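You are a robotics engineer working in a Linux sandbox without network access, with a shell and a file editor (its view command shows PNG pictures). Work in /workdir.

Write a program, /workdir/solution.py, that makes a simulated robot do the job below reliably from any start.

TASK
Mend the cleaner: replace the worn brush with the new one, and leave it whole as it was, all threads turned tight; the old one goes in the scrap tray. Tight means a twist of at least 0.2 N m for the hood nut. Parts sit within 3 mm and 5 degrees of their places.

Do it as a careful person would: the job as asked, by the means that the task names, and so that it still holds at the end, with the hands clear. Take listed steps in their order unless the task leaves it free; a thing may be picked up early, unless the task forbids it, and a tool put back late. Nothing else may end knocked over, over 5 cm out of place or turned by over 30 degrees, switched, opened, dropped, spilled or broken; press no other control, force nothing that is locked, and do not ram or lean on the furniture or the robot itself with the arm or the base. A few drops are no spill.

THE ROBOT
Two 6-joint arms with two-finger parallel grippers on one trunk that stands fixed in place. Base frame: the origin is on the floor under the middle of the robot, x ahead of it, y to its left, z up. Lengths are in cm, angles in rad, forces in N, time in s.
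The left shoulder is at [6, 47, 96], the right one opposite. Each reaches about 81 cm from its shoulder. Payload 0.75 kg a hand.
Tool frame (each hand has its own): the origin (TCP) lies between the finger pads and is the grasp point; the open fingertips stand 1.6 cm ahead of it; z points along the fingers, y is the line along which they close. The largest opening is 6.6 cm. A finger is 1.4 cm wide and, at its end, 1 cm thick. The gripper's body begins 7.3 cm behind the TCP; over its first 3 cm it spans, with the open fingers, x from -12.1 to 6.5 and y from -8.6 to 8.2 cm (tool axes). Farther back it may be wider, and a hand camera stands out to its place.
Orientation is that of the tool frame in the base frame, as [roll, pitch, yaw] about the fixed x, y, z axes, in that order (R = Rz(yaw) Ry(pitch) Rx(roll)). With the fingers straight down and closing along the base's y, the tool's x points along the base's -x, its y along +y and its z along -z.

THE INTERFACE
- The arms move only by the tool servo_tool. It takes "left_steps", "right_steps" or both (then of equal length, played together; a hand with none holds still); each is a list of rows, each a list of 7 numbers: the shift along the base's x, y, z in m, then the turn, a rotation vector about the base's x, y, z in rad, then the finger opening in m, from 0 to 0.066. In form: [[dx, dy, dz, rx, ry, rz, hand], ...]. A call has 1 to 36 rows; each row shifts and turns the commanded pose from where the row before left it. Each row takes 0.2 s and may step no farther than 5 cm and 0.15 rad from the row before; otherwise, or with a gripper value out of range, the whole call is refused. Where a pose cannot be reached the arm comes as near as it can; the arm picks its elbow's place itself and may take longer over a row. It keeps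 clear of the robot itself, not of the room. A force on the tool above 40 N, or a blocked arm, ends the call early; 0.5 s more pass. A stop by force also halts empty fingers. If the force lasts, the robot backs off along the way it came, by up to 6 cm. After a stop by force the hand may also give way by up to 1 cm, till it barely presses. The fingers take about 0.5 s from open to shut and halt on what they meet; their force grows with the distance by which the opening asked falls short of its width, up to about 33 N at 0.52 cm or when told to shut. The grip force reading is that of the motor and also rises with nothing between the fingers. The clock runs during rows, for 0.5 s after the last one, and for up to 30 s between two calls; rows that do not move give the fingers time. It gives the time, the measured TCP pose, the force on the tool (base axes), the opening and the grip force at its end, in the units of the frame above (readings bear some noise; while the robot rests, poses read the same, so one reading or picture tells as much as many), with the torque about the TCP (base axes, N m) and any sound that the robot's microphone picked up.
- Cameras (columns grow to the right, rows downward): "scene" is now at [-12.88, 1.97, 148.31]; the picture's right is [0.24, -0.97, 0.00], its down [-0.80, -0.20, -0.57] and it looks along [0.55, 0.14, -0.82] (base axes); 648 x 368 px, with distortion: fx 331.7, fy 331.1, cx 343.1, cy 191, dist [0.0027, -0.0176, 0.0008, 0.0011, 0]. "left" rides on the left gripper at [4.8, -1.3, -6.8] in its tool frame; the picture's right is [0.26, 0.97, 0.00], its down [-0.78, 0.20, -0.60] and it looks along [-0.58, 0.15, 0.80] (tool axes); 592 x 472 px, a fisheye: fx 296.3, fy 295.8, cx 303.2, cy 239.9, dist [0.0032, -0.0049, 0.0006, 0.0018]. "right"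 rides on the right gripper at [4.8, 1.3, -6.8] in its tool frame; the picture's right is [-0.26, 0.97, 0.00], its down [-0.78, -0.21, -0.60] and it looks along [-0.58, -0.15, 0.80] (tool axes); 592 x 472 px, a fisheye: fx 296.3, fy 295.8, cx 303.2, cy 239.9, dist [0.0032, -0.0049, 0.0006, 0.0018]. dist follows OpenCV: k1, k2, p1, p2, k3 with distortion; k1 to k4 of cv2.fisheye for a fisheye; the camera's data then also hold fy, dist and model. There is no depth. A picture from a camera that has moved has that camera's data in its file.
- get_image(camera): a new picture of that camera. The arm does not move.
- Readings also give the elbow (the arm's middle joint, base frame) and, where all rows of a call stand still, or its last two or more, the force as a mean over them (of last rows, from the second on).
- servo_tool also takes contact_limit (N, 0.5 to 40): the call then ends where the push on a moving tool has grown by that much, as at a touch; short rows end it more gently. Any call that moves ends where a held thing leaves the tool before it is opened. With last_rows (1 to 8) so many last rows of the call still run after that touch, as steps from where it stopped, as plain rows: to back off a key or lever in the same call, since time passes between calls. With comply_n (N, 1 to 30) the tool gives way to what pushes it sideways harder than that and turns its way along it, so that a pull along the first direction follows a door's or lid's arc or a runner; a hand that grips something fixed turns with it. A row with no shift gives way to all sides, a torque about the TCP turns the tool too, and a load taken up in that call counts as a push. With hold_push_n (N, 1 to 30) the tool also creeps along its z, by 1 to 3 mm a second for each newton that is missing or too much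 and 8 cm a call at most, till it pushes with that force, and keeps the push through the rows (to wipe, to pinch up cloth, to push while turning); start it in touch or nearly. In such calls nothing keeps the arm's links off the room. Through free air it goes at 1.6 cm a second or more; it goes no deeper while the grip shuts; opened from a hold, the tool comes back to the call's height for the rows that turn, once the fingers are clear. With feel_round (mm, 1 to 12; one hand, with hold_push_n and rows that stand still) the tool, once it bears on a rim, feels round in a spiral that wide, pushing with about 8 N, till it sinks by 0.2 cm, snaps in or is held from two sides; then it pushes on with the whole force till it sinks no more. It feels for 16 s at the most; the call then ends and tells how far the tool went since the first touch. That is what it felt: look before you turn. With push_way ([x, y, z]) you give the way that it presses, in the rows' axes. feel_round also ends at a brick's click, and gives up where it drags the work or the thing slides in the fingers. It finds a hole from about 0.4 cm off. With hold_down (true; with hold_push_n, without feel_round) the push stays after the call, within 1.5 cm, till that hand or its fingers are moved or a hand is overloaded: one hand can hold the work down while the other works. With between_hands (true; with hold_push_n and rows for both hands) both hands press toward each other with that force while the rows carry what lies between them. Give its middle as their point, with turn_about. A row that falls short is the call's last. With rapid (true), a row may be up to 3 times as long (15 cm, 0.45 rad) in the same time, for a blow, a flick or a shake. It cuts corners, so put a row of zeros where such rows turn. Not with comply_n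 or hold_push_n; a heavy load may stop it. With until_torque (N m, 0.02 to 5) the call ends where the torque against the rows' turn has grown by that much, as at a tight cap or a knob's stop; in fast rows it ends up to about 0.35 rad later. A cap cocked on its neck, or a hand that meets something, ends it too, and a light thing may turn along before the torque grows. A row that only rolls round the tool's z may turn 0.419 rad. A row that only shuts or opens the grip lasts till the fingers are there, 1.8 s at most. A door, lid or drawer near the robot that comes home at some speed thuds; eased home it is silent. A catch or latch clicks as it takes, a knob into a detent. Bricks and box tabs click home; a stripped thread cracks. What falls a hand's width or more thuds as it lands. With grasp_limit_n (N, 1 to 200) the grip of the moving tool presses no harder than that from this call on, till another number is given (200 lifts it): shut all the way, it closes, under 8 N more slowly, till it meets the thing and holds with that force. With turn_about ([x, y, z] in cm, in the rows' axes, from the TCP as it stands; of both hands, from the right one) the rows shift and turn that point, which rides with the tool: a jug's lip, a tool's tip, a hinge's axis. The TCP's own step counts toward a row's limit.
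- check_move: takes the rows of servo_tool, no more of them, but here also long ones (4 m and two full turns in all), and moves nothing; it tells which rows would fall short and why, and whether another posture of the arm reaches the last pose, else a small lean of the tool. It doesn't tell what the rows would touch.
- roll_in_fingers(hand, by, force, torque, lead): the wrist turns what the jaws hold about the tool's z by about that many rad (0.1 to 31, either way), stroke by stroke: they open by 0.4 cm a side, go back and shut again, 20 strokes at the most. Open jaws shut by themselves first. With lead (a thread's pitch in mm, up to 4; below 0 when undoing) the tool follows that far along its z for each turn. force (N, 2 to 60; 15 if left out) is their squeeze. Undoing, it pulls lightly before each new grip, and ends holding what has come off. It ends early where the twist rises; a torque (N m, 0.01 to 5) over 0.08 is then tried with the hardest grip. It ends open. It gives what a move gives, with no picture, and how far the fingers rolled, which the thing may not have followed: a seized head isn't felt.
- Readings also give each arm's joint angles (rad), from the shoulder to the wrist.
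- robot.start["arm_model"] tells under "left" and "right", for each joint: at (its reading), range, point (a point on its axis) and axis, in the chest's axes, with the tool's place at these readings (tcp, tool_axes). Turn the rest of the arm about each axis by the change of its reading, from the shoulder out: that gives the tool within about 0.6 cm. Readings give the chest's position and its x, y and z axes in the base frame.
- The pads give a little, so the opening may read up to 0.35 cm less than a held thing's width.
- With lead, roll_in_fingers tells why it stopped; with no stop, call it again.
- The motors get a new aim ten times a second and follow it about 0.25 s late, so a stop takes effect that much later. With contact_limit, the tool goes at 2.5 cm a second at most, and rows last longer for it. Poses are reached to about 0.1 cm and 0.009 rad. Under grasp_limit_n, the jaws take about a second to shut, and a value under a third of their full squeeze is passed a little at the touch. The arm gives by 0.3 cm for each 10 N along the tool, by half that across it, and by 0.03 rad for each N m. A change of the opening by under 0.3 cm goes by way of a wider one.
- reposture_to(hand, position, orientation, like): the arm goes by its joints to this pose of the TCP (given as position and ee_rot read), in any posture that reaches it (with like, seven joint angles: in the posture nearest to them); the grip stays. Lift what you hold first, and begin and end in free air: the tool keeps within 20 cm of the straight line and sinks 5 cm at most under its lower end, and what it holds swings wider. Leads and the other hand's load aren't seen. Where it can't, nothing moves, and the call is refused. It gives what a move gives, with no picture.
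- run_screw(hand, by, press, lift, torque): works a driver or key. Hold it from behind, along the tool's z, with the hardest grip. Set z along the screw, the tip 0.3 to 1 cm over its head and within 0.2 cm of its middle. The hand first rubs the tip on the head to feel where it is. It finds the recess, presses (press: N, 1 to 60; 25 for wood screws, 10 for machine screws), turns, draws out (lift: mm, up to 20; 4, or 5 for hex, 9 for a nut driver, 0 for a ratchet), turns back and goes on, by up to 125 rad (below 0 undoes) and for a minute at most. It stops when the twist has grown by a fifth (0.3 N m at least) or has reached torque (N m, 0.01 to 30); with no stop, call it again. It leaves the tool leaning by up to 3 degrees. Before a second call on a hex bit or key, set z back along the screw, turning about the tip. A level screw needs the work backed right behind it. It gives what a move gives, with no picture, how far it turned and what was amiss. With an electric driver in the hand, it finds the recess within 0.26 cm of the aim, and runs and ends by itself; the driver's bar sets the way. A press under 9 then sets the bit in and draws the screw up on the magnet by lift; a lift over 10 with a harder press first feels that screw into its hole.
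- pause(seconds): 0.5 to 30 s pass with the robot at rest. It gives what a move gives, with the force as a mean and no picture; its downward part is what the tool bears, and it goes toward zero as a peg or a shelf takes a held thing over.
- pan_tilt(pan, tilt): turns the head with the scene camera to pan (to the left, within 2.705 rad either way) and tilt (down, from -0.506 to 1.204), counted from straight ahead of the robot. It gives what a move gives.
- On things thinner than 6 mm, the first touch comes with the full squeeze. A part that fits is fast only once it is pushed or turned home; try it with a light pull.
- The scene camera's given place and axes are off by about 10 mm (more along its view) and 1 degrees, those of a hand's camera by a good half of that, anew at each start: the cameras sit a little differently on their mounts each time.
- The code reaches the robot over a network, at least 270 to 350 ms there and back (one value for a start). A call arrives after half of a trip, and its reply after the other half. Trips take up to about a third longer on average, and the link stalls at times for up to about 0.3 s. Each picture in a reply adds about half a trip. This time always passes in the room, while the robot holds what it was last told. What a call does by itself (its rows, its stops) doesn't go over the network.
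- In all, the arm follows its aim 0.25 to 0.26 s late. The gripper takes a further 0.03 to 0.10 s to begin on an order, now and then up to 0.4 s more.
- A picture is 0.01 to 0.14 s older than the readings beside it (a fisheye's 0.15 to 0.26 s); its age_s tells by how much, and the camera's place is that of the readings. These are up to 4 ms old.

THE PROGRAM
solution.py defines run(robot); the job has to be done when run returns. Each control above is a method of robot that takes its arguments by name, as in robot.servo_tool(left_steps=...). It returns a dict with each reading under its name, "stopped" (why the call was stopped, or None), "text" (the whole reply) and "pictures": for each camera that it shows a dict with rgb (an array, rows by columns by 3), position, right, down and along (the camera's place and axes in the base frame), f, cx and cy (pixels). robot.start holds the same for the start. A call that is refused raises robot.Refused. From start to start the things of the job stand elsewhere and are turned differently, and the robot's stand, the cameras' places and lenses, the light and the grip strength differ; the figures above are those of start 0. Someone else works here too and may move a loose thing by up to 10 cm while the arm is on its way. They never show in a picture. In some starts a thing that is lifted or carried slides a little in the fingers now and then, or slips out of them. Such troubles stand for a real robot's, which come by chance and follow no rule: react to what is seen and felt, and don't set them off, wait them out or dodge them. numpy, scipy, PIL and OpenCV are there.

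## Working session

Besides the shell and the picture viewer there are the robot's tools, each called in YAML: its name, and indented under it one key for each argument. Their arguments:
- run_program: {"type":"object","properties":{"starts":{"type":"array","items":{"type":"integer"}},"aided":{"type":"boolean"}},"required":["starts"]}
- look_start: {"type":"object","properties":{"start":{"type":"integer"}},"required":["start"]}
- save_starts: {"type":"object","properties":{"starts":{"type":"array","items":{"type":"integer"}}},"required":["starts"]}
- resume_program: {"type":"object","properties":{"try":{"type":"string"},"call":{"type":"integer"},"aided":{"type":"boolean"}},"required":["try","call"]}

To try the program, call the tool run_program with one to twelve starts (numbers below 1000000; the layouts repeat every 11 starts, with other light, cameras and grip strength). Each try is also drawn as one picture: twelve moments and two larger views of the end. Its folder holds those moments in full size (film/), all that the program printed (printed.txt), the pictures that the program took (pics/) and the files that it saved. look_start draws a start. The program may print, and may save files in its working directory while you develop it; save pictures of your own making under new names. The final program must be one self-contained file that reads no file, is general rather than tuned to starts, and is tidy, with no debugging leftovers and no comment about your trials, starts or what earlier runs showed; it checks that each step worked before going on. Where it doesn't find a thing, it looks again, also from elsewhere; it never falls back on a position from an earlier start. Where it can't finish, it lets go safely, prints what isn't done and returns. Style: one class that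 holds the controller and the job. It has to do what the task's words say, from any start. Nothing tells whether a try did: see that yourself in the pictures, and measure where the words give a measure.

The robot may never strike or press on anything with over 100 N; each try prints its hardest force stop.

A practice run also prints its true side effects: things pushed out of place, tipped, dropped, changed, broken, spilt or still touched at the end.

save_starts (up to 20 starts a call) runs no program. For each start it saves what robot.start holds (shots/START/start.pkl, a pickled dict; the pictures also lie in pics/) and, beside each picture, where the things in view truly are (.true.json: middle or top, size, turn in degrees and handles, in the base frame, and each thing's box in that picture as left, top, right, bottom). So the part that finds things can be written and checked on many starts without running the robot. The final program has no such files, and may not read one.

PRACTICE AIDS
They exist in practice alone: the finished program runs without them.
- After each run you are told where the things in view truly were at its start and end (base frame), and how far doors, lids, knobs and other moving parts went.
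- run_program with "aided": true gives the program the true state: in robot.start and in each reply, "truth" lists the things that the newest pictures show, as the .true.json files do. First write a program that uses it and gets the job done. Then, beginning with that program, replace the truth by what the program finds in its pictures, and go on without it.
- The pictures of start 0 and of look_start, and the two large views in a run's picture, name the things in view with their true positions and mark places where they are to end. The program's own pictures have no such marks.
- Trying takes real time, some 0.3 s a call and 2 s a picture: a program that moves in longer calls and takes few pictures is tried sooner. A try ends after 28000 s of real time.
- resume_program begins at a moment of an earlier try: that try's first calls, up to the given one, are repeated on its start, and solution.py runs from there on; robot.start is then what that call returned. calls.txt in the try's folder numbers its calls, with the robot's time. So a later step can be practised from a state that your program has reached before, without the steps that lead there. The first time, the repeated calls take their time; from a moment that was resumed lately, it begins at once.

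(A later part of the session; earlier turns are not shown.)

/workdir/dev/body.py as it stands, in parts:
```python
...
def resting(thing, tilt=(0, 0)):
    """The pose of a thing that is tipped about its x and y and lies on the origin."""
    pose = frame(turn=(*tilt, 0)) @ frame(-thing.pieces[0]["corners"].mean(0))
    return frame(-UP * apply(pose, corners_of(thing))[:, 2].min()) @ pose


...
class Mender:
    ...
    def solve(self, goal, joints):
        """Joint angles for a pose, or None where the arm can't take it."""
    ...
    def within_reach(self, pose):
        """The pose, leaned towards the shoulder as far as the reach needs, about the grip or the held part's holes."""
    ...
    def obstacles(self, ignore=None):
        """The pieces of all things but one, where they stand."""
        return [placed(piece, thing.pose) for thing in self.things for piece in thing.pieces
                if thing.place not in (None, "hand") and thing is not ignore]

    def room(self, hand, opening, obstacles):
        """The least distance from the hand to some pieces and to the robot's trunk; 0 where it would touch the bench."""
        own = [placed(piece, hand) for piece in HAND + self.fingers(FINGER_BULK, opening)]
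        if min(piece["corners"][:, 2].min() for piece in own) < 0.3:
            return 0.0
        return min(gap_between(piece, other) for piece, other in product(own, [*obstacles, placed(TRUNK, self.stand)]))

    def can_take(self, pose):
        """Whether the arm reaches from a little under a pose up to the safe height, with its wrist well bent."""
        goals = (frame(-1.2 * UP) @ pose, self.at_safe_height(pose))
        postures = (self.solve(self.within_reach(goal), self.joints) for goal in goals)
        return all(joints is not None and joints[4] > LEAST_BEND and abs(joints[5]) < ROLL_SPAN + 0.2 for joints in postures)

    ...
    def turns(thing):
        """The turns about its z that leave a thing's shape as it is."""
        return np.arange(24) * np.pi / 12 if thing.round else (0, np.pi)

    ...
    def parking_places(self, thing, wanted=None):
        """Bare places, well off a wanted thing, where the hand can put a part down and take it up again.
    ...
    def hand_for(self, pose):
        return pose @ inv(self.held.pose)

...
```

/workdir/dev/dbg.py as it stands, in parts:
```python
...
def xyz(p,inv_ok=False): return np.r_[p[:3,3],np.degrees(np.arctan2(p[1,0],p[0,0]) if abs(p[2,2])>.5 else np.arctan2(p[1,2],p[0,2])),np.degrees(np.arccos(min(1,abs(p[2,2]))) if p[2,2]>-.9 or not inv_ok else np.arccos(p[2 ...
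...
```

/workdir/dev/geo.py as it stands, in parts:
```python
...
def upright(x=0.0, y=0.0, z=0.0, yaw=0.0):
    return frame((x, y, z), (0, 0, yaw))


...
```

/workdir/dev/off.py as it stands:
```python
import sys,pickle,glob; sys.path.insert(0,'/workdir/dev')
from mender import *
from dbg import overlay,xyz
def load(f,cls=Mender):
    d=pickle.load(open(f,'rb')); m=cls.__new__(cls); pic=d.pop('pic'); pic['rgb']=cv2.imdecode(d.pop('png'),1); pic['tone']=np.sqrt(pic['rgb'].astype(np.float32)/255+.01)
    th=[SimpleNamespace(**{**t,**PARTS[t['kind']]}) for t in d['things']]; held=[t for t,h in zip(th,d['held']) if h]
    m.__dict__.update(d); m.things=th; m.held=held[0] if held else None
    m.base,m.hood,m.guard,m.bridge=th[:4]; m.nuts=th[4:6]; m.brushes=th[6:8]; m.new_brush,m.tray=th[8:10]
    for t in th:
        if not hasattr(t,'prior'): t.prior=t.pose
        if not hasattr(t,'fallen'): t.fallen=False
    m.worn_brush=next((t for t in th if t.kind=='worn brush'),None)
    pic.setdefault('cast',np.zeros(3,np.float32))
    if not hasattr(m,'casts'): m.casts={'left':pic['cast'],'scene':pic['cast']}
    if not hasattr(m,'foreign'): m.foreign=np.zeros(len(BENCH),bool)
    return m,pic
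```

```bash
cd /workdir; cat dev/sl; grep -n "MISHAP" runs/038_start160/log.txt | head; grep -vE "search|try " runs/038_start160/log.txt | cut -c1-230 | awk '/> unscrew/{f=1} f' | head -150 | tail -90
```

```text
#!/bin/bash
# sl run from_call to_call
awk -v a=$2 -v b=$3 '{n=substr($0,2,4)+0} /^\[/ && n>=a && n<=b' /workdir/runs/$1/log.txt | grep -v "solar\|^  " | sed 's/dq \[[^]]*\]//; s/  */ /g; s/\[ /[/g' | cut -c1-${4:-200}
137:[ 101  234.1] MISHAP the fingers missed the nut
148:[ 111  250.2] MISHAP the fingers missed the nut
159:[ 121  266.9] MISHAP the fingers missed the nut
171:[ 132  285.6] MISHAP the fingers missed the nut
[  80  185.2]      TRUE hood nut [(5.66, -0.0, 11.9, 0.0, 0), (-5.59, -0.07, 12.4, -161.0, 0)]
[  80  188.8]   roll 2.5 {} ->2.498 [  -5.7     0.04   13.84 -118.46    0.22] twist 0.02 gap 2.32
[  81  190.8]   pull False rise 0.09 F [0.6, 0.6, -16.8]
[  83  193.2]   fingers 4.1 () 4.06 0.1 [  -5.75    0.07   13.84 -118.36    0.11]
[  84  195.6]   push 4 [  -5.75    0.07   16.2  -118.36    0.11] err [-0.04  0.01 -0.02] dq [-0.   -2.2   4.36  1.95 -5.16 -0.85] F [ 3.4 -2.6  0. ] gap 4.06
[  85  200.8]   move 18 [ -5.6  -0.   16.2 -44.7   0.5] err [-0.1  -0.05  0.18] dq [ 2.49 -2.92 -1.42 -0.44  1.15  2.33] F [-2.4  1.5 -0.6] gap 4.06
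[  86  200.8]   look m=0.93 hand [ -5.69  -0.05  16.37 -44.71   0.65] corr [ 0.01 -0.   -0.01] 0.0deg
[  87  204.1]   move 4 [ -5.6   -0.    13.86 -44.7    0.51] err [0.08 0.07 0.08] dq [-1.61 -4.26  4.49 -0.46 -2.54  4.  ] F [-5.7  3.5 -3. ] gap 4.06
[  88  204.1]      TRUE hood nut [(5.66, -0.0, 11.9, 0.0, 0), (-5.59, -0.07, 12.4, -162.0, 0)]
[  88  205.3]   fingers 0 (200,) 2.4 32.8 [ -5.63   0.    13.96 -44.48   0.66]
[  89  205.3]      TRUE hood nut [(5.66, -0.0, 11.9, 0.0, 0), (-5.59, -0.07, 12.5, 124.0, 1)]
[  89  209.0]   roll 2.5 {} ->2.494 [  -5.69   -0.04   14.02 -118.69    0.57] twist 0.04 gap 2.4
[  90  209.0]      TRUE hood nut [(5.66, -0.0, 11.9, 0.0, 0), (-5.59, -0.07, 12.7, 124.0, 1)]
[  90  210.8]   pull False rise 0.15 F [2.5, -1.3, -6.7]
[  91  210.8]      TRUE hood nut [(5.66, -0.0, 11.9, 0.0, 0), (-5.59, -0.21, 13.4, 124.0, 1)]
[  92  213.1]      TRUE hood nut [(5.66, -0.0, 11.9, 0.0, 0), (-3.96, -13.44, 1.3, -177.0, 85)]
[  92  214.1]   fingers 4.1 () 4.08 0.1 [  -5.67   -0.19   15.02 -118.86    0.74]
[  93  214.1]      TRUE hood nut [(5.66, -0.0, 11.9, 0.0, 0), (-4.45, -11.95, 0.7, 129.0, 0)]
[  93  216.3]   push 3 [  -5.67   -0.19   16.2  -118.86    0.74] err [ 0.03 -0.24  0.62] dq [ -0.     2.37 -25.89  -0.06  25.52   1.16] F [ 5.5 -3.8 -0.4] gap 4.08
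[  94  221.6]   move 18 [ -5.6   -0.    16.2  -44.7    0.51] err [-0.06 -0.36  0.66] dq [  2.39   1.27 -25.39  -0.58  19.82   1.33] F [ 7.6 -5.9  0. ] gap 4.08
[  95  221.6]   look m=0.52 hand [ -5.66  -0.36  16.83 -44.77   0.68] corr [-0.01  0.   -0.03] 0.0deg
[  96  224.8]   move 4 [ -5.6   -0.    13.94 -44.7    0.52] err [-0.02 -0.15  0.67] dq [  0.55  -4.65 -16.2    0.58  20.17  -1.  ] F [ 0.  -0.9 -1.4] gap 4.08
[  97  227.2]   move 3 [ -5.6   -0.    13.94 -44.7    0.52] err [-0.04  0.    0.45] dq [ 0.55 -4.65 -8.2   0.58 15.17  2.  ] F [-1.9  1.7 -3.2] gap 4.08
[  98  229.6]   move 3 [ -5.6   -0.    13.94 -44.7    0.52] err [-0.02 -0.11  0.47] dq [ 0.55 -4.65 -9.2   0.58 11.17  1.  ] F [ 3.  -1.9 -1.1] gap 4.08
[  99  231.8]   move 3 [ -5.6   -0.    13.94 -44.7    0.52] err [-0.03 -0.06  0.3 ] dq [ 0.55 -2.65 -6.2   0.58  8.17 -3.  ] F [ 2.7 -3.1 -0.5] gap 4.08
[ 100  233.1]   fingers 0 (200,) 0.01 19.4 [ -5.62  -0.12  14.33 -44.88   0.68]
[ 101  234.1]   fingers 0 (200,) 0.01 19.2 [ -5.62  -0.12  14.33 -44.88   0.68]
[ 101  234.1] MISHAP the fingers missed the nut
[ 103  236.5] fingers 1.61 () 1.62 0.1 [ -5.63  -0.07  14.41 -44.88   0.52]
[ 104  238.9] push 4 [ -5.63  -0.07  16.2  -44.88   0.52] err [0.09 0.04 0.42] dq [-2.   -6.86 -3.36 -0.08  8.22  0.24] F [-5.3  3.1 -2.4] gap 1.62
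[ 104  238.9] > unscrew nut
[ 105  240.2]   fingers 4.1 () 4.12 0.1 [ -5.51  -0.05  16.62 -44.77   0.67]
[ 106  242.3]   move 3 [ -5.6   -0.    16.2  -44.7    0.52] err [ 0.06 -0.02  0.32] dq [-1.44 -3.18 -6.18  0.44  8.65 -2.66] F [-5.   3.3 -3.5] gap 4.12
[ 107  242.3]   look m=0.52 hand [ -5.55  -0.05  16.57 -44.78   0.56] corr [-0.01 -0.02  0.04] 0.1deg
[ 108  245.6]   move 4 [ -5.6   -0.    13.94 -44.7    0.51] err [ 0.02 -0.17  0.43] dq [ 0.87 -5.24 -6.7  -2.27  4.07  4.  ] F [ 5.4 -4.2 -0.2] gap 4.12
[ 109  247.8]   move 3 [ -5.6   -0.    13.94 -44.7    0.51] err [0.03 0.08 0.18] dq [-1.13 -5.24  2.3   0.73  2.07 -3.  ] F [-2.6  2.  -3.6] gap 4.12
[ 110  249.1]   fingers 0 (200,) 0.0 19.5 [ -5.56   0.01  14.18 -44.91   0.59]
[ 111  250.2]   fingers 0 (200,) 0.0 19.1 [ -5.56   0.01  14.18 -44.91   0.59]
[ 111  250.2] MISHAP the fingers missed the nut
[ 113  252.7] fingers 1.6 () 1.6 0.1 [ -5.52   0.05  14.22 -44.85   0.55]
[ 114  255.2] push 4 [ -5.52   0.05  16.2  -44.85   0.55] err [ 0.   -0.01  0.36] dq [-0.   -8.27  1.16 -0.09  0.11 -0.75] F [ 4.5 -3.2  0.3] gap 1.6
[ 114  255.2] > unscrew nut
[ 115  256.4]   fingers 4.1 () 4.12 0.0 [ -5.52   0.07  16.7  -44.89   0.69]
[ 116  258.6]   move 3 [ -5.6   -0.    16.2  -44.7    0.51] err [0.1  0.01 0.23] dq [-1.13 -3.77 -1.67 -2.39  3.56 -0.67] F [-2.5  1.4 -2.9] gap 4.12
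[ 117  258.6]   look m=0.48 hand [ -5.51   0.03  16.43 -44.73   0.66] corr [-0.    0.02  0.  ] 0.0deg
[ 118  262.3]   move 4 [ -5.6   -0.    13.94 -44.71   0.51] err [ 0.05 -0.07  0.32] dq [-1.11 -5.43 -2.46  0.79  2.59  2.  ] F [ 3.6 -2.7 -0.2] gap 4.12
[ 119  264.6]   move 3 [ -5.6   -0.    13.94 -44.71   0.51] err [ 0.06 -0.01  0.23] dq [-1.11 -3.43 -2.46 -0.21  4.59 -1.  ] F [-0.4  0.  -0.6] gap 4.12
[ 120  265.9]   fingers 0 (200,) 0.0 19.4 [ -5.53  -0.07  14.17 -44.71   0.68]
[ 121  266.9]   fingers 0 (200,) 0.0 19.1 [ -5.53  -0.07  14.17 -44.71   0.68]
[ 121  266.9] MISHAP the fingers missed the nut
[ 123  269.4] fingers 1.6 () 1.62 0.0 [ -5.53  -0.08  14.26 -44.71   0.77]
[ 124  272.0] push 4 [ -5.53  -0.08  16.2  -44.71   0.77] err [ 0.02 -0.1   0.32] dq [-0.   -4.79 -3.34 -0.11  1.14  2.3 ] F [-0.3 -0.5 -1.2] gap 1.62
[ 124  272.0] > unscrew nut
[ 125  273.2]   fingers 4.1 () 4.1 0.0 [ -5.57  -0.18  16.52 -44.74   1.02]
[ 126  275.4]   move 3 [ -5.6   -0.    16.2  -44.71   0.51] err [0.05 0.05 0.12] dq [-1.11 -2.94  0.55 -0.33  2.09  1.33] F [ 2.4 -0.5 -2. ] gap 4.1
[ 127  275.4]   look m=0.46 hand [ -5.55   0.06  16.32 -44.59   0.52] corr [-0.    0.02 -0.  ] 0.0deg
[ 128  278.8]   move 4 [ -5.6   -0.    13.94 -44.73   0.51] err [-0.03 -0.06  0.32] dq [ 0.94 -5.59 -2.08 -0.22  2.93  1.  ] F [-2.8  1.7 -2.5] gap 4.1
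[ 129  281.1]   move 3 [ -5.6   -0.    13.94 -44.73   0.51] err [ 0.11 -0.05  0.28] dq [-2.06 -3.59 -4.08 -0.22  4.93 -3.  ] F [ 2.2 -0.7  0. ] gap 4.1
[ 130  283.4]   move 3 [ -5.6   -0.    13.94 -44.73   0.51] err [0.05 0.01 0.14] dq [-1.06 -3.59  0.92 -0.22 -0.07 -1.  ] F [ 2.  -1.9 -0.6] gap 4.1
[ 131  284.6]   fingers 0 (200,) 0.0 19.2 [ -5.54  -0.03  14.08 -44.73   0.7 ]
[ 132  285.6]   fingers 0 (200,) 0.0 19.7 [ -5.55   0.01  14.12 -44.73   0.7 ]
[ 132  285.6] MISHAP the fingers missed the nut
[ 134  288.0] fingers 1.6 () 1.61 0.0 [ -5.56  -0.05  14.17 -44.7    0.77]
[ 135  290.5] push 4 [ -5.56  -0.05  16.2  -44.7    0.77] err [ 0.02 -0.02  0.3 ] dq [-0.   -8.59  3.78 -1.09 -4.19  0.25] F [ 7.  -5.1  1.5] gap 1.61
[ 135  290.5] > unscrew nut
[ 136  291.7]   fingers 4.1 () 4.09 0.1 [ -5.54   0.01  16.56 -44.71   1.  ]
[ 137  293.9]   move 3 [ -5.6   -0.    16.2  -44.73   0.51] err [ 0.05 -0.12  0.23] dq [-1.06 -3.08 -3.1   0.66 -0.56 -0.67] F [ 5.1 -4.2  0.3] gap 4.09
[ 138  293.9]   look m=0.47 hand [ -5.54  -0.13  16.43 -44.68   0.8 ] corr [ 0.01 -0.01 -0.  ] 0.0deg
[ 139  297.2]   move 4 [ -5.6    0.    13.94 -44.73   0.51] err [-0.03 -0.04  0.29] dq [ 0.85 -5.48 -1.18 -0.18  2.46  1.  ] F [ 1.2 -0.9  0.1] gap 4.09
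[ 140  299.6]   move 3 [ -5.6    0.    13.94 -44.73   0.51] err [0.05 0.08 0.18] dq [-1.15 -5.48  2.81 -0.18  1.46  6.  ] F [ 0.   0.5 -1.6] gap 4.09
[ 141  300.8]   fingers 0 (200,) 0.02 19.5 [ -5.55   0.04  14.12 -44.32   0.64]
[ 142  301.8]   fingers 0 (200,) 0.02 19.0 [ -5.55   0.04  14.12 -44.32   0.64]
[ 142  301.8] Traceback (most recent call last):
  File "/workdir/dev/mender.py", line 1444, in persist
    return step(*arguments)
  File "/workdir/dev/dbg.py", line 114, in g
    return f(*a)
  File "/workdir/dev/mender.py", line 1471, in bring
    self.unscrew(thing)
    ~~~~~~~~~~~~^^^^^^^
  File "/workdir/dev/dbg.py", line 123, in g
    try: r=getattr(super(Dbg,s),name)(*a,**k)
           ~~~~~~~~~~~~~~~~~~~~~~~~~~^^^^^^^^
  File "/workdir/dev/mender.py", line 1366, in unscrew
    grip = self.grip_nut(nut, -ROLL_SPAN)
  File "/workdir/dev/mender.py", line 1348, in grip_nut
    return self.close_on(nut, FIRM_GRIP)
           ~~~~~~~~~~~~~^^^^^^^^^^^^^^^^
  File "/workdir/dev/mender.py", line 1162, in close_on
    raise RuntimeError(f"the fingers missed the {thing.kind}")
```

```bash
cd /workdir/runs/038_start160; ls; sed -n '86,95p' calls.txt | cut -c1-700; grep -vE "search|try " log.txt | cut -c1-200 | awk '/> unscrew/{f=1} f' | head -62 | tail -32; grep -h "pull " ../0[23]*/log.txt | awk '{for(i=1;i<=NF;i++) if($i=="pull") print $(i+1), sprintf("%.1f",$(i+3))}' | sort | uniq -c
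```

```text
calls.txt
ck00_0.pkl
ck01_24.pkl
film
film.png
log.txt
ov
pics
printed.txt
solution.py
86 201.1 s get_image
87 204.1 s servo_tool
88 205.3 s servo_tool
89 209.0 s servo_tool
90 210.8 s servo_tool
91 213.1 s servo_tool
92 214.1 s servo_tool
93 216.3 s servo_tool
94 221.6 s servo_tool
95 221.9 s get_image
[  52  123.5]   look m=0.88 hand [ -5.64  -0.01  16.07 -44.6    0.42] corr [ 0.01 -0.01  0.02] 0.1deg
[  53  126.8]   move 4 [ -5.6   -0.    13.54 -44.69   0.47] err [-0.06 -0.04 -0.06] dq [ 0.88  2.   -1.21  1.09 -0.78 -3.  ] F [ 3.9 -3.   0.3] gap 4.17
[  54  128.0]   fingers 0 (200,) 2.36 33.2 [ -5.63  -0.03  13.45 -44.79   0.46]
[  55  128.0]      TRUE hood nut [(5.66, -0.0, 11.9, 0.0, 0), (-5.59, -0.07, 12.2, 62.0, 0)]
[  55  131.7]   roll 2.5 {} ->2.496 [  -5.81   -0.06   13.54 -118.69    0.36] twist -0.07 gap 2.36
[  57  134.1]   fingers 4.1 () 4.08 0.0 [  -5.79   -0.1    13.54 -118.31    0.51]
[  58  136.6]   push 4 [  -5.79   -0.1    16.2  -118.31    0.51] err [ 0.   -0.02 -0.14] dq [-0.    2.77  0.17  0.01 -1.95 -0.03] F [ 6.3 -4.8  0.1] gap 4.08
[  59  141.8]   move 18 [ -5.6   -0.    16.2  -44.69   0.47] err [ 0.03  0.01 -0.14] dq [-1.12  2.85  0.04  0.95 -0.88  1.35] F [-0.6  1.4 -2.1] gap 4.08
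[  60  144.0]   move 3 [ -5.6   -0.    16.2  -44.69   0.47] err [ 0.   -0.04 -0.14] dq [ 0.88  2.85  0.04 -2.05 -2.88  1.35] F [ 3.9 -2.6 -0.7] gap 4.08
[  61  144.0]   look m=0.90 hand [ -5.59  -0.04  16.08 -44.72   0.59] corr [ 0.   -0.    0.01] 0.0deg
[  62  147.3]   move 4 [ -5.6   -0.    13.62 -44.7    0.48] err [-0.09 -0.06  0.15] dq [ 2.9  -3.16 -0.13 -1.98 -1.03  2.  ] F [ 1.7 -0.6 -2.1] gap 4.08
[  63  148.5]   fingers 0 (200,) 2.34 33.3 [ -5.63  -0.06  13.77 -44.69   0.65]
[  64  148.5]      TRUE hood nut [(5.66, -0.0, 11.9, 0.0, 0), (-5.59, -0.07, 12.3, -13.0, 0)]
[  64  152.3]   roll 2.5 {} ->2.492 [  -5.73    0.02   13.77 -118.82    0.27] twist -0.00 gap 2.34
[  65  152.3]      TRUE hood nut [(5.66, -0.0, 11.9, 0.0, 0), (-5.59, -0.07, 12.3, -12.0, 0)]
[  66  154.7]   fingers 4.1 () 4.15 0.1 [  -5.71    0.02   13.77 -118.5     0.28]
[  67  157.2]   push 4 [  -5.71    0.02   16.2  -118.5     0.28] err [ 0.   -0.   -0.02] dq [-0.   -0.28  1.22 -0.12 -1.93  0.34] F [ 3.9 -1.8 -0.9] gap 4.15
[  68  162.4]   move 18 [ -5.6   -0.    16.2  -44.7    0.48] err [-0.06 -0.01  0.01] dq [ 0.9  -1.39  2.09  0.89 -3.02 -2.65] F [ 2.  -3.  -0.5] gap 4.15
[  69  162.4]   look m=0.90 hand [ -5.64   0.    16.19 -44.88   0.52] corr [ 0.01  0.02 -0.01] 0.0deg
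[  70  165.7]   move 4 [ -5.6   -0.    13.7  -44.7    0.49] err [0.05 0.   0.12] dq [-1.32 -1.99 -0.8   0.82  2.06  1.  ] F [-3.4  2.2 -2.8] gap 4.15
[  71  165.7]      TRUE hood nut [(5.66, -0.0, 11.9, 0.0, 0), (-5.59, -0.07, 12.3, -13.0, 0)]
[  71  166.8]   fingers 0 (200,) 2.4 33.0 [ -5.55   0.    13.81 -44.66   0.48]
[  72  166.8]      TRUE hood nut [(5.66, -0.0, 11.9, 0.0, 0), (-5.59, -0.07, 12.4, -87.0, 0)]
[  72  170.5]   roll 2.5 {} ->2.494 [  -5.71    0.03   13.86 -118.7     0.25] twist 0.01 gap 2.4
[  74  172.9]   fingers 4.1 () 4.1 0.1 [  -5.75   -0.02   13.86 -118.43    0.36]
[  75  175.3]   push 4 [  -5.75   -0.02   16.2  -118.43    0.36] err [-0.01  0.05 -0.03] dq [-0.   -0.51  2.05 -0.05 -0.54  0.14] F [ 5.  -2.3 -0.1] gap 4.1
[  76  180.6]   move 18 [ -5.6   -0.    16.2  -44.7    0.49] err [-0.05  0.01  0.14] dq [ 0.68 -3.32  0.4   0.69  1.18  2.34] F [ 0.8 -1.  -0.5] gap 4.1
[  77  180.6]   look m=0.88 hand [ -5.63   0.02  16.32 -44.58   0.51] corr [ 0.01  0.01 -0.02] 0.0deg
[  78  184.0]   move 4 [ -5.6   -0.    13.78 -44.7    0.5 ] err [-0.04  0.04  0.01] dq [ 0.49 -0.51  0.42  0.68  1.91  1.  ] F [-3.3  2.9 -2.3] gap 4.1
[  79  185.2]   fingers 0 (200,) 2.32 33.3 [ -5.63   0.    13.79 -44.77   0.47]
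[  80  185.2]      TRUE hood nut [(5.66, -0.0, 11.9, 0.0, 0), (-5.59, -0.07, 12.4, -161.0, 0)]
[  80  188.8]   roll 2.5 {} ->2.498 [  -5.7     0.04   13.84 -118.46    0.22] twist 0.02 gap 2.32
     50 False -0.0
     15 False -0.1
     61 False 0.0
     89 False 0.1
      4 False 0.2
      1 False 0.3
      1 True 0.5
      3 True 0.6
     12 True 0.7
     31 True 0.8
     23 True 0.9
     27 True 1.0
     26 True 1.1
     14 True 1.2
     11 True 1.3
      6 True 1.4
      3 True 1.5
```

```bash
cd /workdir; cp solution.py /tmp/stub.py; cat > solution.py <<'EOF'
def run(robot):
    print(robot.start['text'][:1800])
EOF
grep -E "^\[  (89|9[0-3]) " runs/038_start160/log.txt | cut -c1-250; grep -c '!!' runs/038_start160/log.txt
```

```text
[  89  205.3]      TRUE hood nut [(5.66, -0.0, 11.9, 0.0, 0), (-5.59, -0.07, 12.5, 124.0, 1)]
[  89  209.0]   roll 2.5 {} ->2.494 [  -5.69   -0.04   14.02 -118.69    0.57] twist 0.04 gap 2.4
[  90  209.0]      TRUE hood nut [(5.66, -0.0, 11.9, 0.0, 0), (-5.59, -0.07, 12.7, 124.0, 1)]
[  90  210.8]   pull False rise 0.15 F [2.5, -1.3, -6.7]
[  91  210.8]      TRUE hood nut [(5.66, -0.0, 11.9, 0.0, 0), (-5.59, -0.21, 13.4, 124.0, 1)]
[  92  213.1]      TRUE hood nut [(5.66, -0.0, 11.9, 0.0, 0), (-3.96, -13.44, 1.3, -177.0, 85)]
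[  92  214.1]   fingers 4.1 () 4.08 0.1 [  -5.67   -0.19   15.02 -118.86    0.74]
[  93  214.1]      TRUE hood nut [(5.66, -0.0, 11.9, 0.0, 0), (-4.45, -11.95, 0.7, 129.0, 0)]
[  93  216.3]   push 3 [  -5.67   -0.19   16.2  -118.86    0.74] err [ 0.03 -0.24  0.62] dq [ -0.     2.37 -25.89  -0.06  25.52   1.16] F [ 5.5 -3.8 -0.4] gap 4.08
0
```

resume_program:
  try: "038_start160"
  call: 91
  aided: true

```text
start 160: the program ran to its end; ended at 209 s after 0 calls; force stops 0; side effects: bu nut1 is still touched; picture: runs/039_start160/film.png
truly, at the start (base frame, cm): new brush middle [53.6, 38.5, 76.3], turned 60.0 degrees; brush hood middle [48.4, 22.3, 81.3], turned -135.0 degrees; splash guard middle [48.4, 22.3, 84.8], turned -135.0 degrees; hood nut middle [52.4, 26.3, 85.9], turned -135.0 degrees; hood nut middle [44.5, 18.3, 85.9], turned -135.0 degrees; scrap top [30.8, 14.5, 74.4], turned -135.0 degrees; scrap tray middle [30.8, 14.5, 75.2], turned -135.0 degrees; leaflet middle [64.3, 4.1, 87.3], turned -125.0 degrees
truly, at the end (base frame, cm): new brush middle [53.6, 38.5, 76.3], turned 60.0 degrees; brush hood middle [48.4, 22.3, 81.3], turned -135.0 degrees; splash guard middle [48.4, 22.3, 84.8], turned -135.0 degrees; hood nut middle [52.4, 26.3, 85.9], turned -135.0 degrees; hood nut middle [44.7, 18.2, 87.2], turned -12.0 degrees; scrap top [30.8, 14.5, 74.4], turned -135.0 degrees; scrap tray middle [30.8, 14.5, 75.2], turned -135.0 degrees; leaflet middle [64.3, 4.1, 87.3], turned -125.0 degrees; hold-down bar middle [69.6, 43.5, 74.6], turned -46.0 degrees; hold-down bar middle [73.2, 47.1, 74.6], turned -45.0 degrees
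t: 208.4
left_position: [44.41, 17.08, 88.84]
left_ee_rot: [-3.111, -0.087, -1.283]
left_force: [2.0, -1.5, 0.6]
left_moment: [0.0, -0.19, -0.03]
left_finger_gap: 2.43
left_finger_force: 32.8
left_joint angles: [0.648, 0.476, 0.0, 1.478, 0.03, 1.1, 2.494]
left_elbow: [21.24, 35.49, 120.08]
right_position: [25.01, -24.99, 107.42]
right_ee_rot: [-3.132, -0.01, 3.139]
right_force: [-0.9, 0.5, 0.2]
right_moment: [-0.01, -0.01, -0.03]
right_finger_gap: 6.61
right_finger_force: 0.1
right_joint angles: [0.855, -0.216, 0.0, 1.756, 0.003, 1.616, 0.859]
right_elbow: [5.51, -47.37, 126.54]
left joints allow a turn about the tool's z of: [5.411, -0.524]
chest position: [0.0, -0.06, 95.95]
chest axes: [[1.0, 0.0, 0.0], [0.0, 1.0, 0.0], [0.0, 0.0, 1.0]]
head pan, tilt: [-0.086, 0.911]
```

```bash
cd /workdir; cp /tmp/stub.py solution.py; for r in 158 151; do n=$(grep -m1 "MISHAP" runs/038_start$r/log.txt | cut -c2-5); echo "== $r $n"; dev/sl 038_start$r $((n-8)) $((n+24)) 170 | grep -vE "search|try |TRUE (hood|brush hood|splash|scrap)"; done
```

```text
== 158  147
[139 343.1] look m=0.91 hand [11.31 11.19 16.25 179.3 0.22] corr [-0.14 -0.01 -0.01] 0.5deg
[139 343.1] spot brush True astray m=0.92 [12.16 9.99 1.53 126.04 88.59]
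[140 349.1] move 11 [9.6 13.51 20.84 126.04 39.85] err [-0.03 0.01 0.11] F [-1.8 1. -1.9] gap 3.08
[141 352.6] move 9 [9.6 13.51 5.46 126.04 39.85] err [0.05 -0.01 -0.04] F [0.1 0.4 -1.1] gap 3.08
[142 352.6] look m=0.50 hand [9.64 13.49 5.42 125.93 39.69] corr [-0. -0. -0.] 0.0deg
[142 352.6] spot brush True astray m=0.82 [12.11 10.07 1.45 125.99 89.81]
[143 359.7] move 3 [9.56 13.58 4.88 125.99 38.62] err [-0.16 0.05 -0.15] F [1.6 0.4 -1.2] gap 3.08
[144 362.1] move 4 [9.56 13.58 2.25 125.99 38.62] err [-0.06 0.25 -0.21] F [-0.6 0.8 -2.7] gap 3.08
[145 364.4] move 3 [9.56 13.58 2.25 125.99 38.62] err [0.03 -0.08 0.1 ] F [-0.1 0.4 -0.8] gap 3.08
[146 364.4] TRUE new brush [(10.61, 11.74, 1.4, 37.0, 90)]
[146 365.7] fingers 0 (10,) 2.83 9.0 [9.6 13.57 2.29 126.11 38.79]
[147 366.7] fingers 0 (10,) 2.83 7.7 [9.57 13.59 2.27 126.25 38.68]
[147 366.7] MISHAP the fingers missed the brush
[149 367.9] TRUE new brush [(10.61, 11.74, 1.5, 36.0, 90)]
[149 369.1] fingers 4.43 () 4.43 0.1 [9.58 13.6 2.25 126.01 38.48]
[150 373.8] push 15 [9.58 13.6 20.54 126.01 38.48] err [-0.01 0.05 -0.04] F [0.5 0.4 -1.5] gap 4.43
[150 373.8] > pick brush
[151 375.0] fingers 3.1 () 3.12 0.0 [9.53 13.69 20.46 125.83 38.41]
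[151 375.0] > find brush
[152 378.9] move 11 [11.24 11.27 16.2 180. 0. ] err [-0.05 -0. 0.01] F [7. -3.4 0.3] gap 3.12
[153 378.9] look m=0.91 hand [11.16 11.26 16.19 -179.91 0.08] corr [-0.03 -0.01 -0.02] 0.1deg
[153 378.9] spot brush True astray m=0.95 [12.16 10.02 1.46 126.85 89.23]
[154 383.9] move 11 [9.56 13.5 20.7 126.85 39.2 ] err [0.02 -0.15 0.15] F [1.5 -1.9 -0.9] gap 3.12
[155 387.4] move 9 [9.56 13.5 5.4 126.85 39.2 ] err [-0. 0.04 -0.28] F [1.5 -2.1 -2.7] gap 3.12
[156 387.4] look m=0.50 hand [9.56 13.54 5.12 126.66 39.02] corr [0.01 -0. 0.01] 0.0deg
[156 387.4] spot brush True astray m=0.79 [12.06 10.14 1.44 125.7 89.93]
[157 394.2] move 4 [9.53 13.66 2.24 125.69 38.51] err [0.04 0.16 -0.19] F [-1.7 0. -1.3] gap 3.12
[158 394.2] TRUE new brush [(10.61, 11.74, 1.4, 36.0, 90)]
[158 396.5] move 3 [9.53 13.66 2.24 125.69 38.51] err [-0.04 -0.09 0.06] F [2.3 -1.1 -2.5] gap 3.12
[159 396.5] TRUE new brush [(10.61, 11.74, 1.4, 37.0, 90)]
[159 397.9] fingers 0 (10,) 2.85 8.1 [9.52 13.7 2.23 125.62 38.39]
[160 399.0] fingers 0 (10,) 2.85 7.7 [9.52 13.71 2.23 125.77 38.37]
[160 399.0] MISHAP the fingers missed the brush
[161 399.0] TRUE new brush [(10.54, 11.67, 1.5, 37.0, 90)]
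[162 400.2] TRUE new brush [(10.54, 11.67, 1.4, 37.0, 90)]
[162 401.5] fingers 4.45 () 4.42 0.1 [9.5 13.7 2.25 126.07 38.32]
[163 406.1] push 15 [9.5 13.7 20.5 126.07 38.32] err [-0.16 0.04 0.05] F [-4.5 2.6 -2.5] gap 4.42
[163 406.1] > pick brush
[164 407.2] fingers 3.1 () 3.14 0.0 [9.53 13.78 20.62 126.29 38.51]
[164 407.2] > find brush
[165 411.1] move 11 [11.2 11.35 16.2 180. 0. ] err [0.13 0.11 0.13] F [-1.2 1.1 -1.1] gap 3.14
[166 411.1] look m=0.93 hand [11.28 11.44 16.36 -179.97 0.14] corr [-0.05 -0.02 0.02] 0.1deg
[166 411.1] spot brush True astray m=0.87 [12.05 9.94 1.51 126.42 88.82]
[167 416.3] move 11 [9.47 13.44 20.78 126.41 39.61] err [-0.16 -0.1 0.27] F [2.1 -1.8 -0.2] gap 3.14
[168 419.8] move 9 [9.47 13.44 5.45 126.41 39.61] err [0.04 0.08 -0.15] F [1.1 -0.7 -2.9] gap 3.14
[169 419.8] look m=0.50 hand [9.52 13.51 5.3 126.36 39.21] corr [0.02 -0. 0.01] 0.0deg
[169 419.8] spot brush True astray m=0.76 [12.05 9.98 1.48 126.05 89.88]
[170 429.4] move 3 [9.5 13.49 4.89 126.04 38.55] err [0.09 0.15 -0.19] F [-1. 0.6 -1. ] gap 3.14
[171 429.4] TRUE new brush [(10.54, 11.67, 1.4, 38.0, 90)]
[171 431.8] move 4 [9.5 13.49 2.27 126.04 38.55] err [-0.07 0.05 -0.16] F [0.2 -1.1 -2.3] gap 3.14
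== 151  134
[126 317.4] look m=0.51 hand [4.3 15.65 5.74 113.59 33.33] corr [-0.01 0.12 -0.12] 0.2deg
[126 317.4] spot brush True astray m=0.66 [6.93 11.94 1.5 122.68 88.96]
[127 324.1] move 3 [4.5 15.33 5.11 115.09 31.54] err [-0.05 0.07 0.1 ] F [-0.3 0. -0.9] gap 3.07
[128 324.1] TRUE new brush [(5.44, 13.79, 1.4, 32.0, 90)]
[128 326.6] move 4 [4.5 15.33 2.22 115.09 31.54] err [-0.08 -0.23 0.31] F [1.8 -2.3 -0.1] gap 3.07
[129 328.8] move 3 [4.5 15.33 2.22 115.09 31.54] err [0.04 -0.18 0.23] F [-0.7 1.4 1.5] gap 3.07
[130 331.1] move 3 [4.5 15.33 2.22 115.09 31.54] err [0.07 -0.16 0.18] F [1.6 -1. -0.8] gap 3.07
[131 333.4] move 3 [4.5 15.33 2.22 115.09 31.54] err [0.04 -0.24 0.24] F [1.1 0. -1.3] gap 3.06
[132 335.6] move 3 [4.5 15.33 2.22 115.09 31.54] err [0.05 -0.2 0.18] F [0. 2.4 -1.2] gap 3.06
[133 335.6] TRUE new brush [(5.52, 13.72, 1.5, 31.0, 90)]
[133 336.9] fingers 0 (10,) 2.94 9.1 [4.5 15.05 2.44 114.77 31.89]
[134 338.0] fingers 0 (10,) 2.94 8.9 [4.5 15.05 2.44 114.77 31.89]
[134 338.0] MISHAP the fingers missed the brush
[135 338.0] TRUE new brush [(5.44, 13.79, 1.4, 32.0, 90)]
[136 340.5] fingers 4.54 () 4.55 0.1 [4.65 15.01 2.68 114.67 32.15]
[137 345.0] push 14 [4.65 15.01 19.26 114.67 32.15] err [-0.08 0.04 0.07] F [-1.3 2.5 -1.5] gap 4.55
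[137 345.0] > pick brush
[138 346.3] fingers 3.1 () 3.16 0.0 [4.64 15.14 19.34 114.78 32.11]
[138 346.3] > find brush
[139 350.6] move 13 [6.13 13.19 16.2 -180. 0. ] err [-0.12 0.04 -0.09] F [1.5 -0.8 -1.1] gap 3.16
[140 350.6] look m=0.87 hand [6.11 13.19 16.17 179.79 0.17] corr [0.1 -0.03 0.06] 0.2deg
[140 350.6] spot brush True astray m=0.91 [6.73 11.92 1.7 120.72 87.73]
[141 356.4] move 14 [4.36 15.49 20.38 111.01 37.76] err [0.05 0. 0.17] F [2.1 -1.6 0.2] gap 3.16
[142 359.7] move 8 [4.36 15.49 5.66 111.01 37.76] err [-0.02 0.06 -0.17] F [1.2 -1.6 -2. ] gap 3.16
[143 359.7] look m=0.55 hand [4.34 15.61 5.44 111.37 37.39] corr [0. 0.07 -0.05] 0.2deg
[143 359.7] spot brush True astray m=0.65 [6.9 11.89 1.45 122.34 89.16]
[144 366.6] move 3 [4.44 15.37 4.92 112.81 36.42] err [0.03 -0.04 -0.05] F [3.6 -2.9 -2.7] gap 3.16
[145 369.1] move 4 [4.44 15.37 2.18 112.81 36.42] err [-0.02 0.03 0.27] F [-6.6 4.8 7. ] gap 3.07
[146 369.1] TRUE new brush [(5.52, 13.72, 1.4, 32.0, 90)]
[146 371.5] move 3 [4.44 15.37 2.18 112.81 36.42] err [-0.03 -0.13 0.27] F [-1.2 -0.5 2.3] gap 3.16
[147 373.7] move 3 [4.44 15.37 2.18 112.81 36.42] err [0.07 -0.21 0.2 ] F [1.8 -1.6 -0.2] gap 3.16
[148 376.8] move 3 [4.44 15.37 2.18 112.81 36.42] err [-0.01 -0.25 0.25] F [-2.1 3.6 2.9] gap 3.16
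[149 376.8] TRUE new brush [(5.52, 13.72, 1.4, 33.0, 90)]
[149 379.1] move 3 [4.44 15.37 2.18 112.81 36.42] err [-0.01 -0.21 0.22] F [-1.8 0.5 3.4] gap 3.11
[150 379.1] TRUE new brush [(5.44, 13.65, 1.5, 33.0, 90)]
[150 380.4] fingers 0 (10,) 2.94 9.5 [4.42 15.14 2.39 113.22 36.72]
[151 381.5] fingers 0 (10,) 2.94 9.7 [4.42 15.13 2.4 113.09 36.76]
[151 381.5] MISHAP the fingers missed the brush
[153 382.7] TRUE new brush [(5.44, 13.65, 1.4, 33.0, 90)]
[153 383.8] fingers 4.54 () 4.39 0.1 [4.92 15.29 2.61 113.38 37.01]
[154 388.3] push 14 [4.92 15.29 20.22 113.38 37.01] err [-0.09 0.03 -0.18] F [-2.6 2.9 -0.4] gap 4.54
[154 388.3] > pick brush
[155 389.6] fingers 3.1 () 3.18 0.1 [4.82 15.34 20.06 113.39 36.72]
[155 389.6] > find brush
[156 394.1] move 14 [6.1 13.14 16.2 -180. 0. ] err [-0.16 -0.05 -0.38] F [0.3 -0.6 -2. ] gap 3.18
[157 394.1] look m=0.91 hand [5.99 13.07 15.87 -179.87 0.36] corr [0.05 -0.02 0.05] 0.1deg
[157 394.1] spot brush True astray m=0.90 [6.69 11.81 1.63 121.73 87.96]
[158 399.9] move 13 [4.31 15.25 19.31 114.07 32.43] err [0.05 -0.12 0.02] F [1.3 0.3 -0.8] gap 3.18
```

```bash
cd /workdir; n=$(grep -m1 "MISHAP the hand has no room" runs/038_start158/log.txt | cut -c2-5); dev/sl 038_start158 $((n-22)) $((n+5)) 190 | grep -vE "search|try |TRUE (brush hood|splash|scrap)"; for r in runs/038*; do grep -hE "RELEASE|SCEN" $r/log.txt | cut -c14-70 | grep nut | tr '\n' '|'; echo; done; cat dev/drops.py | head -30
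```

```text
[249 660.3] TRUE hood nut [(5.52, -0.0, 11.9, 0.0, 0), (16.9, 10.68, 0.7, -28.0, 0)]
[249 662.5] fingers 0 (10,) 2.45 9.4 [17.34 11.05 1.99 30.07 45.73]
[250 667.4] push 16 [17.34 11.05 22.91 30.07 45.73] err [-0.02 0.01 -0.17] F [-6.8 -0.1 -3.2] gap 2.45
[251 667.4] look m=0.93 hand [17.31 11.01 22.79 29.63 45.86] corr [-0.01 -0.05 0.05] 0.3deg held m=0.72 [1.15 0.02 1.59] [-41.3 0.32] at [17.03 10.82 20.86 -150.06 0.28]
[252 682.6] move 22 [-7.23 12.68 22.39 -137.73 43.88] err [0.09 0.05 0.23] F [-1.8 1.2 -1. ] gap 2.45
[253 685.7] move 7 [-7.23 12.68 11.61 -137.73 43.88] err [-0.19 0.18 -0.35] F [-2.5 0.7 -2.4] gap 2.45
[254 685.7] look m=0.82 hand [-7.57 12.73 11.44 -137.57 44.08] corr [-0.15 -0.13 0.19] 0.4deg held m=0.67 [1.17 0.01 1.57] [-41.44 0.33] at [-9.01 11.44 11.13 42.44 89.6 ]
[255 689.3] move 4 [-7.23 12.68 8.61 -137.73 43.88] err [0.22 -0.04 -0.25] F [-0.1 0. -3.6] gap 2.45
[256 691.5] move 3 [-7.23 12.68 8.61 -137.73 43.88] err [0.14 -0.07 0.06] F [2.6 -1. -1.3] gap 2.45
[256 691.5] RELEASE nut [-8.51 11.31 8.36 42.87 89.55]
[257 692.8] fingers 4.1 () 4.08 0.1 [-7.08 12.63 8.65 -137.71 44.06]
[258 696.6] push 11 [-7.08 12.63 21.82 -137.71 44.06] err [-0.05 0.09 -0.09] F [-0.2 0.5 -2.5] gap 4.08
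[258 696.6] > pick nut
[259 697.7] fingers 4.1 () 4.08 0.0 [-7.13 12.72 21.73 -137.38 43.97]
[259 697.7] > find nut
[260 697.7] look m=0.93 hand [-7.14 12.67 21.79 -137.58 44.12] corr [-0.01 -0.06 0.05] 0.2deg
[260 697.7] spot brush True astray m=0.50 [12.16 9.93 1.45 127.51 89.52]
[260 697.7] spot tray True bench m=0.83 [-18.25 6.8 -0.28 90.07 0.43]
[260 697.7] spot nut True astray m=0.82 [-8.6 11.26 1.29 44.1 88.59]
[261 710.8] move 14 [-7.95 11.89 16.2 180. 0. ] err [-0.12 -0.01 -0. ] F [1.6 -0.9 -0.5] gap 4.08
[262 710.8] look m=0.88 hand [-8.09 11.83 16.36 -179.76 0.19] corr [-0.02 -0.05 0.16] 0.3deg
[262 710.8] spot nut True astray m=0.79 [-8.59 11.35 1.1 43.43 89.27]
[263 725.9] move 25 [-7.42 12.45 23.5 43.48 50.62] err [-0.02 -0.06 -0.03] F [1. -0.7 0.3] gap 4.08
[264 729.6] move 10 [-7.42 12.45 4.57 43.48 50.62] err [-0.02 0.17 -0.08] F [-1.6 0.4 -1.8] gap 4.08
[265 729.6] look m=0.50 hand [-7.56 12.71 4.46 43.32 50.34] corr [-0.11 0.09 -0.03] 0.5deg
[265 729.6] spot nut True astray m=0.66 [-8.41 10.66 1.17 66.32 85.01]
[266 738.3] move 8 [-7.8 12.05 4.2 66.16 44.9 ] err [0.05 -0.18 0.01] F [3.5 -0.4 -0.6] gap 4.08
[267 741.0] move 4 [-7.8 12.05 2.12 66.16 44.9 ] err [0.11 0.05 -0.18] F [1.7 0.4 -3.5] gap 4.08
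[268 741.0] TRUE hood nut [(5.52, -0.0, 11.9, 0.0, 0), (-8.13, 11.53, 1.2, 132.0, 90)]
[268 743.0] fingers 0 (10,) 2.58 8.6 [-7.68 12.03 1.93 66.75 44.66]
[269 747.9] push 16 [-7.68 12.03 22.5 66.75 44.66] err [-0.1 -0.08 0.02] F [1.9 -0.4 1.3] gap 2.58
[270 747.9] look m=0.95 hand [-7.8 11.88 22.45 66.41 44.88] corr [-0.03 -0.07 -0.07] 0.2deg held m=0.61 [-0.46 -0.06 1.2 ] [36.72 -0.73] at [-8.33 10.83 21.92 67. 84.75]
[270 747.9] > park nut
[271 747.9] spot tray True bench m=0.88 [-17.94 6.82 -0.31 90.42 0.48]
[271 747.9] > put_down
[271 747.9] MISHAP the hand has no room to put the nut down
[271 747.9] > park nut
[272 747.9] spot tray True bench m=0.88 [-17.89 6.81 -0.34 90.68 0.54]
[272 747.9] > put_down
[272 747.9] MISHAP the hand has no room to put the nut down
[272 747.9] > park nut
[273 747.9] spot tray True bench m=0.89 [-17.88 6.8 -0.36 90.82 0.59]
[273 747.9] > put_down
[273 747.9] MISHAP the hand has no room to put the nut down
[273 747.9] > park nut
[274 747.9] spot tray True bench m=0.88 [-17.88 6.81 -0.39 90.64 0.65]
[274 747.9] > put_down
[274 747.9] MISHAP the hand has no room to put the nut down
[274 747.9] > park nut
[275 747.9] spot tray True bench m=0.90 [-17.85 6.83 -0.43 90.83 0.71]
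[275 747.9] > put_down
[275 747.9] SCEN FAIL nut the hand has no room to put the nut down
[275 747.9] == withdraw
[275 747.9] > park nut
[276 747.9] spot tray True bench m=0.90 [-17.84 6.81 -0.46 91.15 0.77]
[276 747.9] > put_down
[276 747.9] MISHAP the hand has no room to put the nut down
[276 747.9] == withdraw
[276 747.9] > park nut
 SCEN none nut| RELEASE nut [ -6.56  11.21   8.3  122.66  89.54]| SCEN ok nut 21|
 SCEN none nut| RELEASE nut [-22.61  10.32   8.33  54.88  89.4 ]| SCEN ok nut 23|
 RELEASE nut [20.06 11.59  1.61 28.14 89.09]| SCEN ok nut 45| SCEN none nut|
 RELEASE nut [ 4.17 11.27  1.58 97.13 89.98]| SCEN ok nut 25| RELEASE nut [20.74 10.07  8.25 82.22 89.59]| SCEN ok nut 21|
 RELEASE nut [14.35  7.4   1.94 39.77 89.32]| SCEN ok nut 41| SCEN none nut|
 RELEASE nut [17.77  9.21  1.44 79.15 89.92]| SCEN ok nut 21| RELEASE nut [ 23.43  10.19   8.25 113.28  89.96]| SCEN ok nut 24|
 RELEASE nut [23.16  8.98  0.73 97.64 88.29]| SCEN ok nut 23| SCEN none nut|
 RELEASE nut [24.71 11.25  1.67 65.68 89.82]| SCEN ok nut 21| RELEASE nut [ 26.24   4.07   8.32 100.45  89.98]| SCEN ok nut 21|
 RELEASE nut [24.49  5.19  1.81 58.58 89.8 ]| SCEN ok nut 21| RELEASE nut [-8.51 11.31  8.36 42.87 89.55]| SCEN FAIL nut the hand has no room to put the nut down|

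 SCEN none nut| RELEASE nut [ 16.79  10.51   8.38 149.07  89.65]| SCEN ok nut 31|
 SCEN none nut| SCEN none nut|
import sys,re
for r in sys.argv[1:]:
    L=open(r+'/log.txt').read().split('\n')
    for i,l in enumerate(L):
        m=re.search(r'MISHAP the (.*) left the fingers',l)
        if not m: continue
        k=m.group(1); d=[x for x in L[max(0,i-4):i] if 'DROP' in x]; step=[x for x in L[:i] if '== step' in x][-1].split()[-1]
        nm={'nut':'hood nut','hood':'brush hood','guard':'splash guard','bridge':'bearing bridge','brush':'new brush'}.get(k,k)
        tr=[];end='FAIL'; mis=[]
        for x in L[i+1:]:
            if 'TRUE '+nm in x and len(tr)<1 and not any('fingers 0' in y for y in mis): tr.append(x.split(nm)[1])
            if 'fingers 0' in x: mis.append(x)
            if 'MISHAP' in x: end+='|'+x.split('MISHAP')[1][5:25]
            if '== step' in x: end=end.replace('FAIL','ok'); break
        print(r[-12:],l[1:5],'step',step,k,re.sub(' +',' ',d[0].split('after')[1]) if d else 'NATURAL','->',*tr,end[:50])
```

```bash
cd /workdir; cat > /tmp/t1.py <<'EOF'
import os; os.environ['OMP_NUM_THREADS']='1'
import sys; sys.path.insert(0,'/workdir/dev')
from off import *
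np.set_printoptions(precision=2,suppress=True,linewidth=200)
m,pic=load('/workdir/runs/038_start158/ov/0272.pkl')
t=m.held; print(t.pose, m.joints, m.free.sum())
pl=list(islice(m.parking_places(t),0,200,5)); print(len(pl),[p[:2,3] for p in pl[:6]])
for tilt in t.tilts:
    poses=[pl[0]@upright(yaw=y)@resting(t,tilt) for y in m.turns(t)]
    for p in poses:
        if abs(p[2,2])>.5 or p[1,2]>.3:
            h=m.hand_for(p)
            if -h[2,2]>np.cos(1.0): print(tilt,xyz(h),'%.2f'%m.room(m.within_reach(h),4.1,m.obstacles(t)),m.can_take(h),m.solve(m.within_reach(h),m.joints))
EOF
python3 /tmp/t1.py | head -50
```

```text
[[-0.77  0.01  0.64 -0.46]
 [ 0.    1.   -0.01 -0.06]
 [-0.64 -0.01 -0.77  1.2 ]
 [ 0.    0.    0.    1.  ]] [ 0.65  0.04  2.08  0.86  0.47 -1.26] 2031
40 [array([17., 11.]), array([17., 12.]), array([17., 15.]), array([17., 15.]), array([26., 12.]), array([19., 16.])]
(0, 0) [ 17.42  11.07   1.22 179.18  39.87] 0.00 False None
(0, 0) [  17.39   11.18    1.22 -165.82   39.87] 0.00 True [0.09 1.11 0.94 0.57 1.43 0.93]
(0, 0) [  17.33   11.27    1.22 -150.82   39.87] 0.00 True [0.07 0.99 1.19 0.67 1.19 1.01]
(0, 0) [  17.25   11.35    1.22 -135.82   39.87] 0.00 True [0.07 0.89 1.4  0.81 0.97 1.08]
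(0, 0) [  17.15   11.4     1.22 -120.82   39.87] 0.00 True [0.08 0.81 1.59 0.97 0.75 1.12]
(0, 0) [  17.04   11.43    1.22 -105.82   39.87] 0.00 True [0.12 0.75 1.73 1.19 0.54 1.13]
(0, 0) [ 16.93  11.42   1.22 -90.82  39.87] 0.00 True [0.18 0.7  1.84 1.51 0.35 1.07]
(0, 0) [ 16.82  11.39   1.22 -75.82  39.87] 0.00 False [0.26 0.67 1.91 2.08 0.17 0.77]
(0, 0) [ 16.73  11.33   1.22 -60.82  39.87] 0.00 False [ 0.34  0.67  1.92 -2.84  0.11 -0.31]
(0, 0) [ 16.65  11.25   1.22 -45.82  39.87] 0.00 False [ 0.43  0.68  1.88 -1.87  0.24 -1.  ]
(0, 0) [ 16.6   11.15   1.22 -30.82  39.87] 0.00 True [ 0.5   0.72  1.8  -1.45  0.43 -1.16]
(0, 0) [ 16.57  11.04   1.22 -15.82  39.87] 0.00 True [ 0.54  0.77  1.67 -1.19  0.63 -1.18]
(0, 0) [16.58 10.93  1.22 -0.82 39.87] 0.00 True [ 0.57  0.85  1.5  -1.    0.85 -1.15]
(0, 0) [16.61 10.82  1.22 14.18 39.87] 0.00 True [ 0.58  0.93  1.31 -0.85  1.07 -1.09]
(0, 0) [16.67 10.73  1.22 29.18 39.87] 0.00 True [ 0.56  1.04  1.08 -0.73  1.3  -1.02]
(0, 0) [16.75 10.65  1.22 44.18 39.87] 0.00 False None
(0, 0) [16.85 10.6   1.22 59.18 39.87] 0.00 False None
(0, 0) [16.96 10.57  1.22 74.18 39.87] 0.00 False None
(0, 0) [17.07 10.58  1.22 89.18 39.87] 0.00 False None
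(0, 0) [ 17.18  10.61   1.22 104.18  39.87] 0.00 False None
(0, 0) [ 17.27  10.67   1.22 119.18  39.87] 0.00 False None
(0, 0) [ 17.35  10.75   1.22 134.18  39.87] 0.00 False None
(0, 0) [ 17.4   10.85   1.22 149.18  39.87] 0.00 False None
(0, 0) [ 17.43  10.96   1.22 164.18  39.87] 0.00 False None
(0, -1.5707963267948966) [17.31 11.09  1.68 29.01 50.13] 0.00 True [ 0.03  1.07  1.11  0.81  1.34 -2.2 ]
(0, -1.5707963267948966) [17.28 11.17  1.68 44.01 50.13] 0.00 True [ 0.02  0.95  1.37  0.97  1.09 -2.21]
(0, -1.5707963267948966) [17.22 11.24  1.68 59.01 50.13] 0.00 True [ 0.03  0.86  1.59  1.2   0.87 -2.25]
(0, -1.5707963267948966) [17.15 11.29  1.68 74.01 50.13] 0.00 True [ 0.06  0.78  1.77  1.51  0.68 -2.35]
(0, -1.5707963267948966) [17.07 11.32  1.68 89.01 50.13] 0.00 True [ 0.13  0.73  1.91  1.95  0.53 -2.55]
(0, -1.5707963267948966) [ 16.99  11.33   1.68 104.01  50.13] 0.00 False [ 0.23  0.7   1.99  2.53  0.44 -2.85]
(0, -1.5707963267948966) [ 16.91  11.31   1.68 119.01  50.13] 0.00 False None
(0, -1.5707963267948966) [ 16.83  11.28   1.68 134.01  50.13] 0.00 False None
(0, -1.5707963267948966) [ 16.76  11.22   1.68 149.01  50.13] 0.00 False None
```

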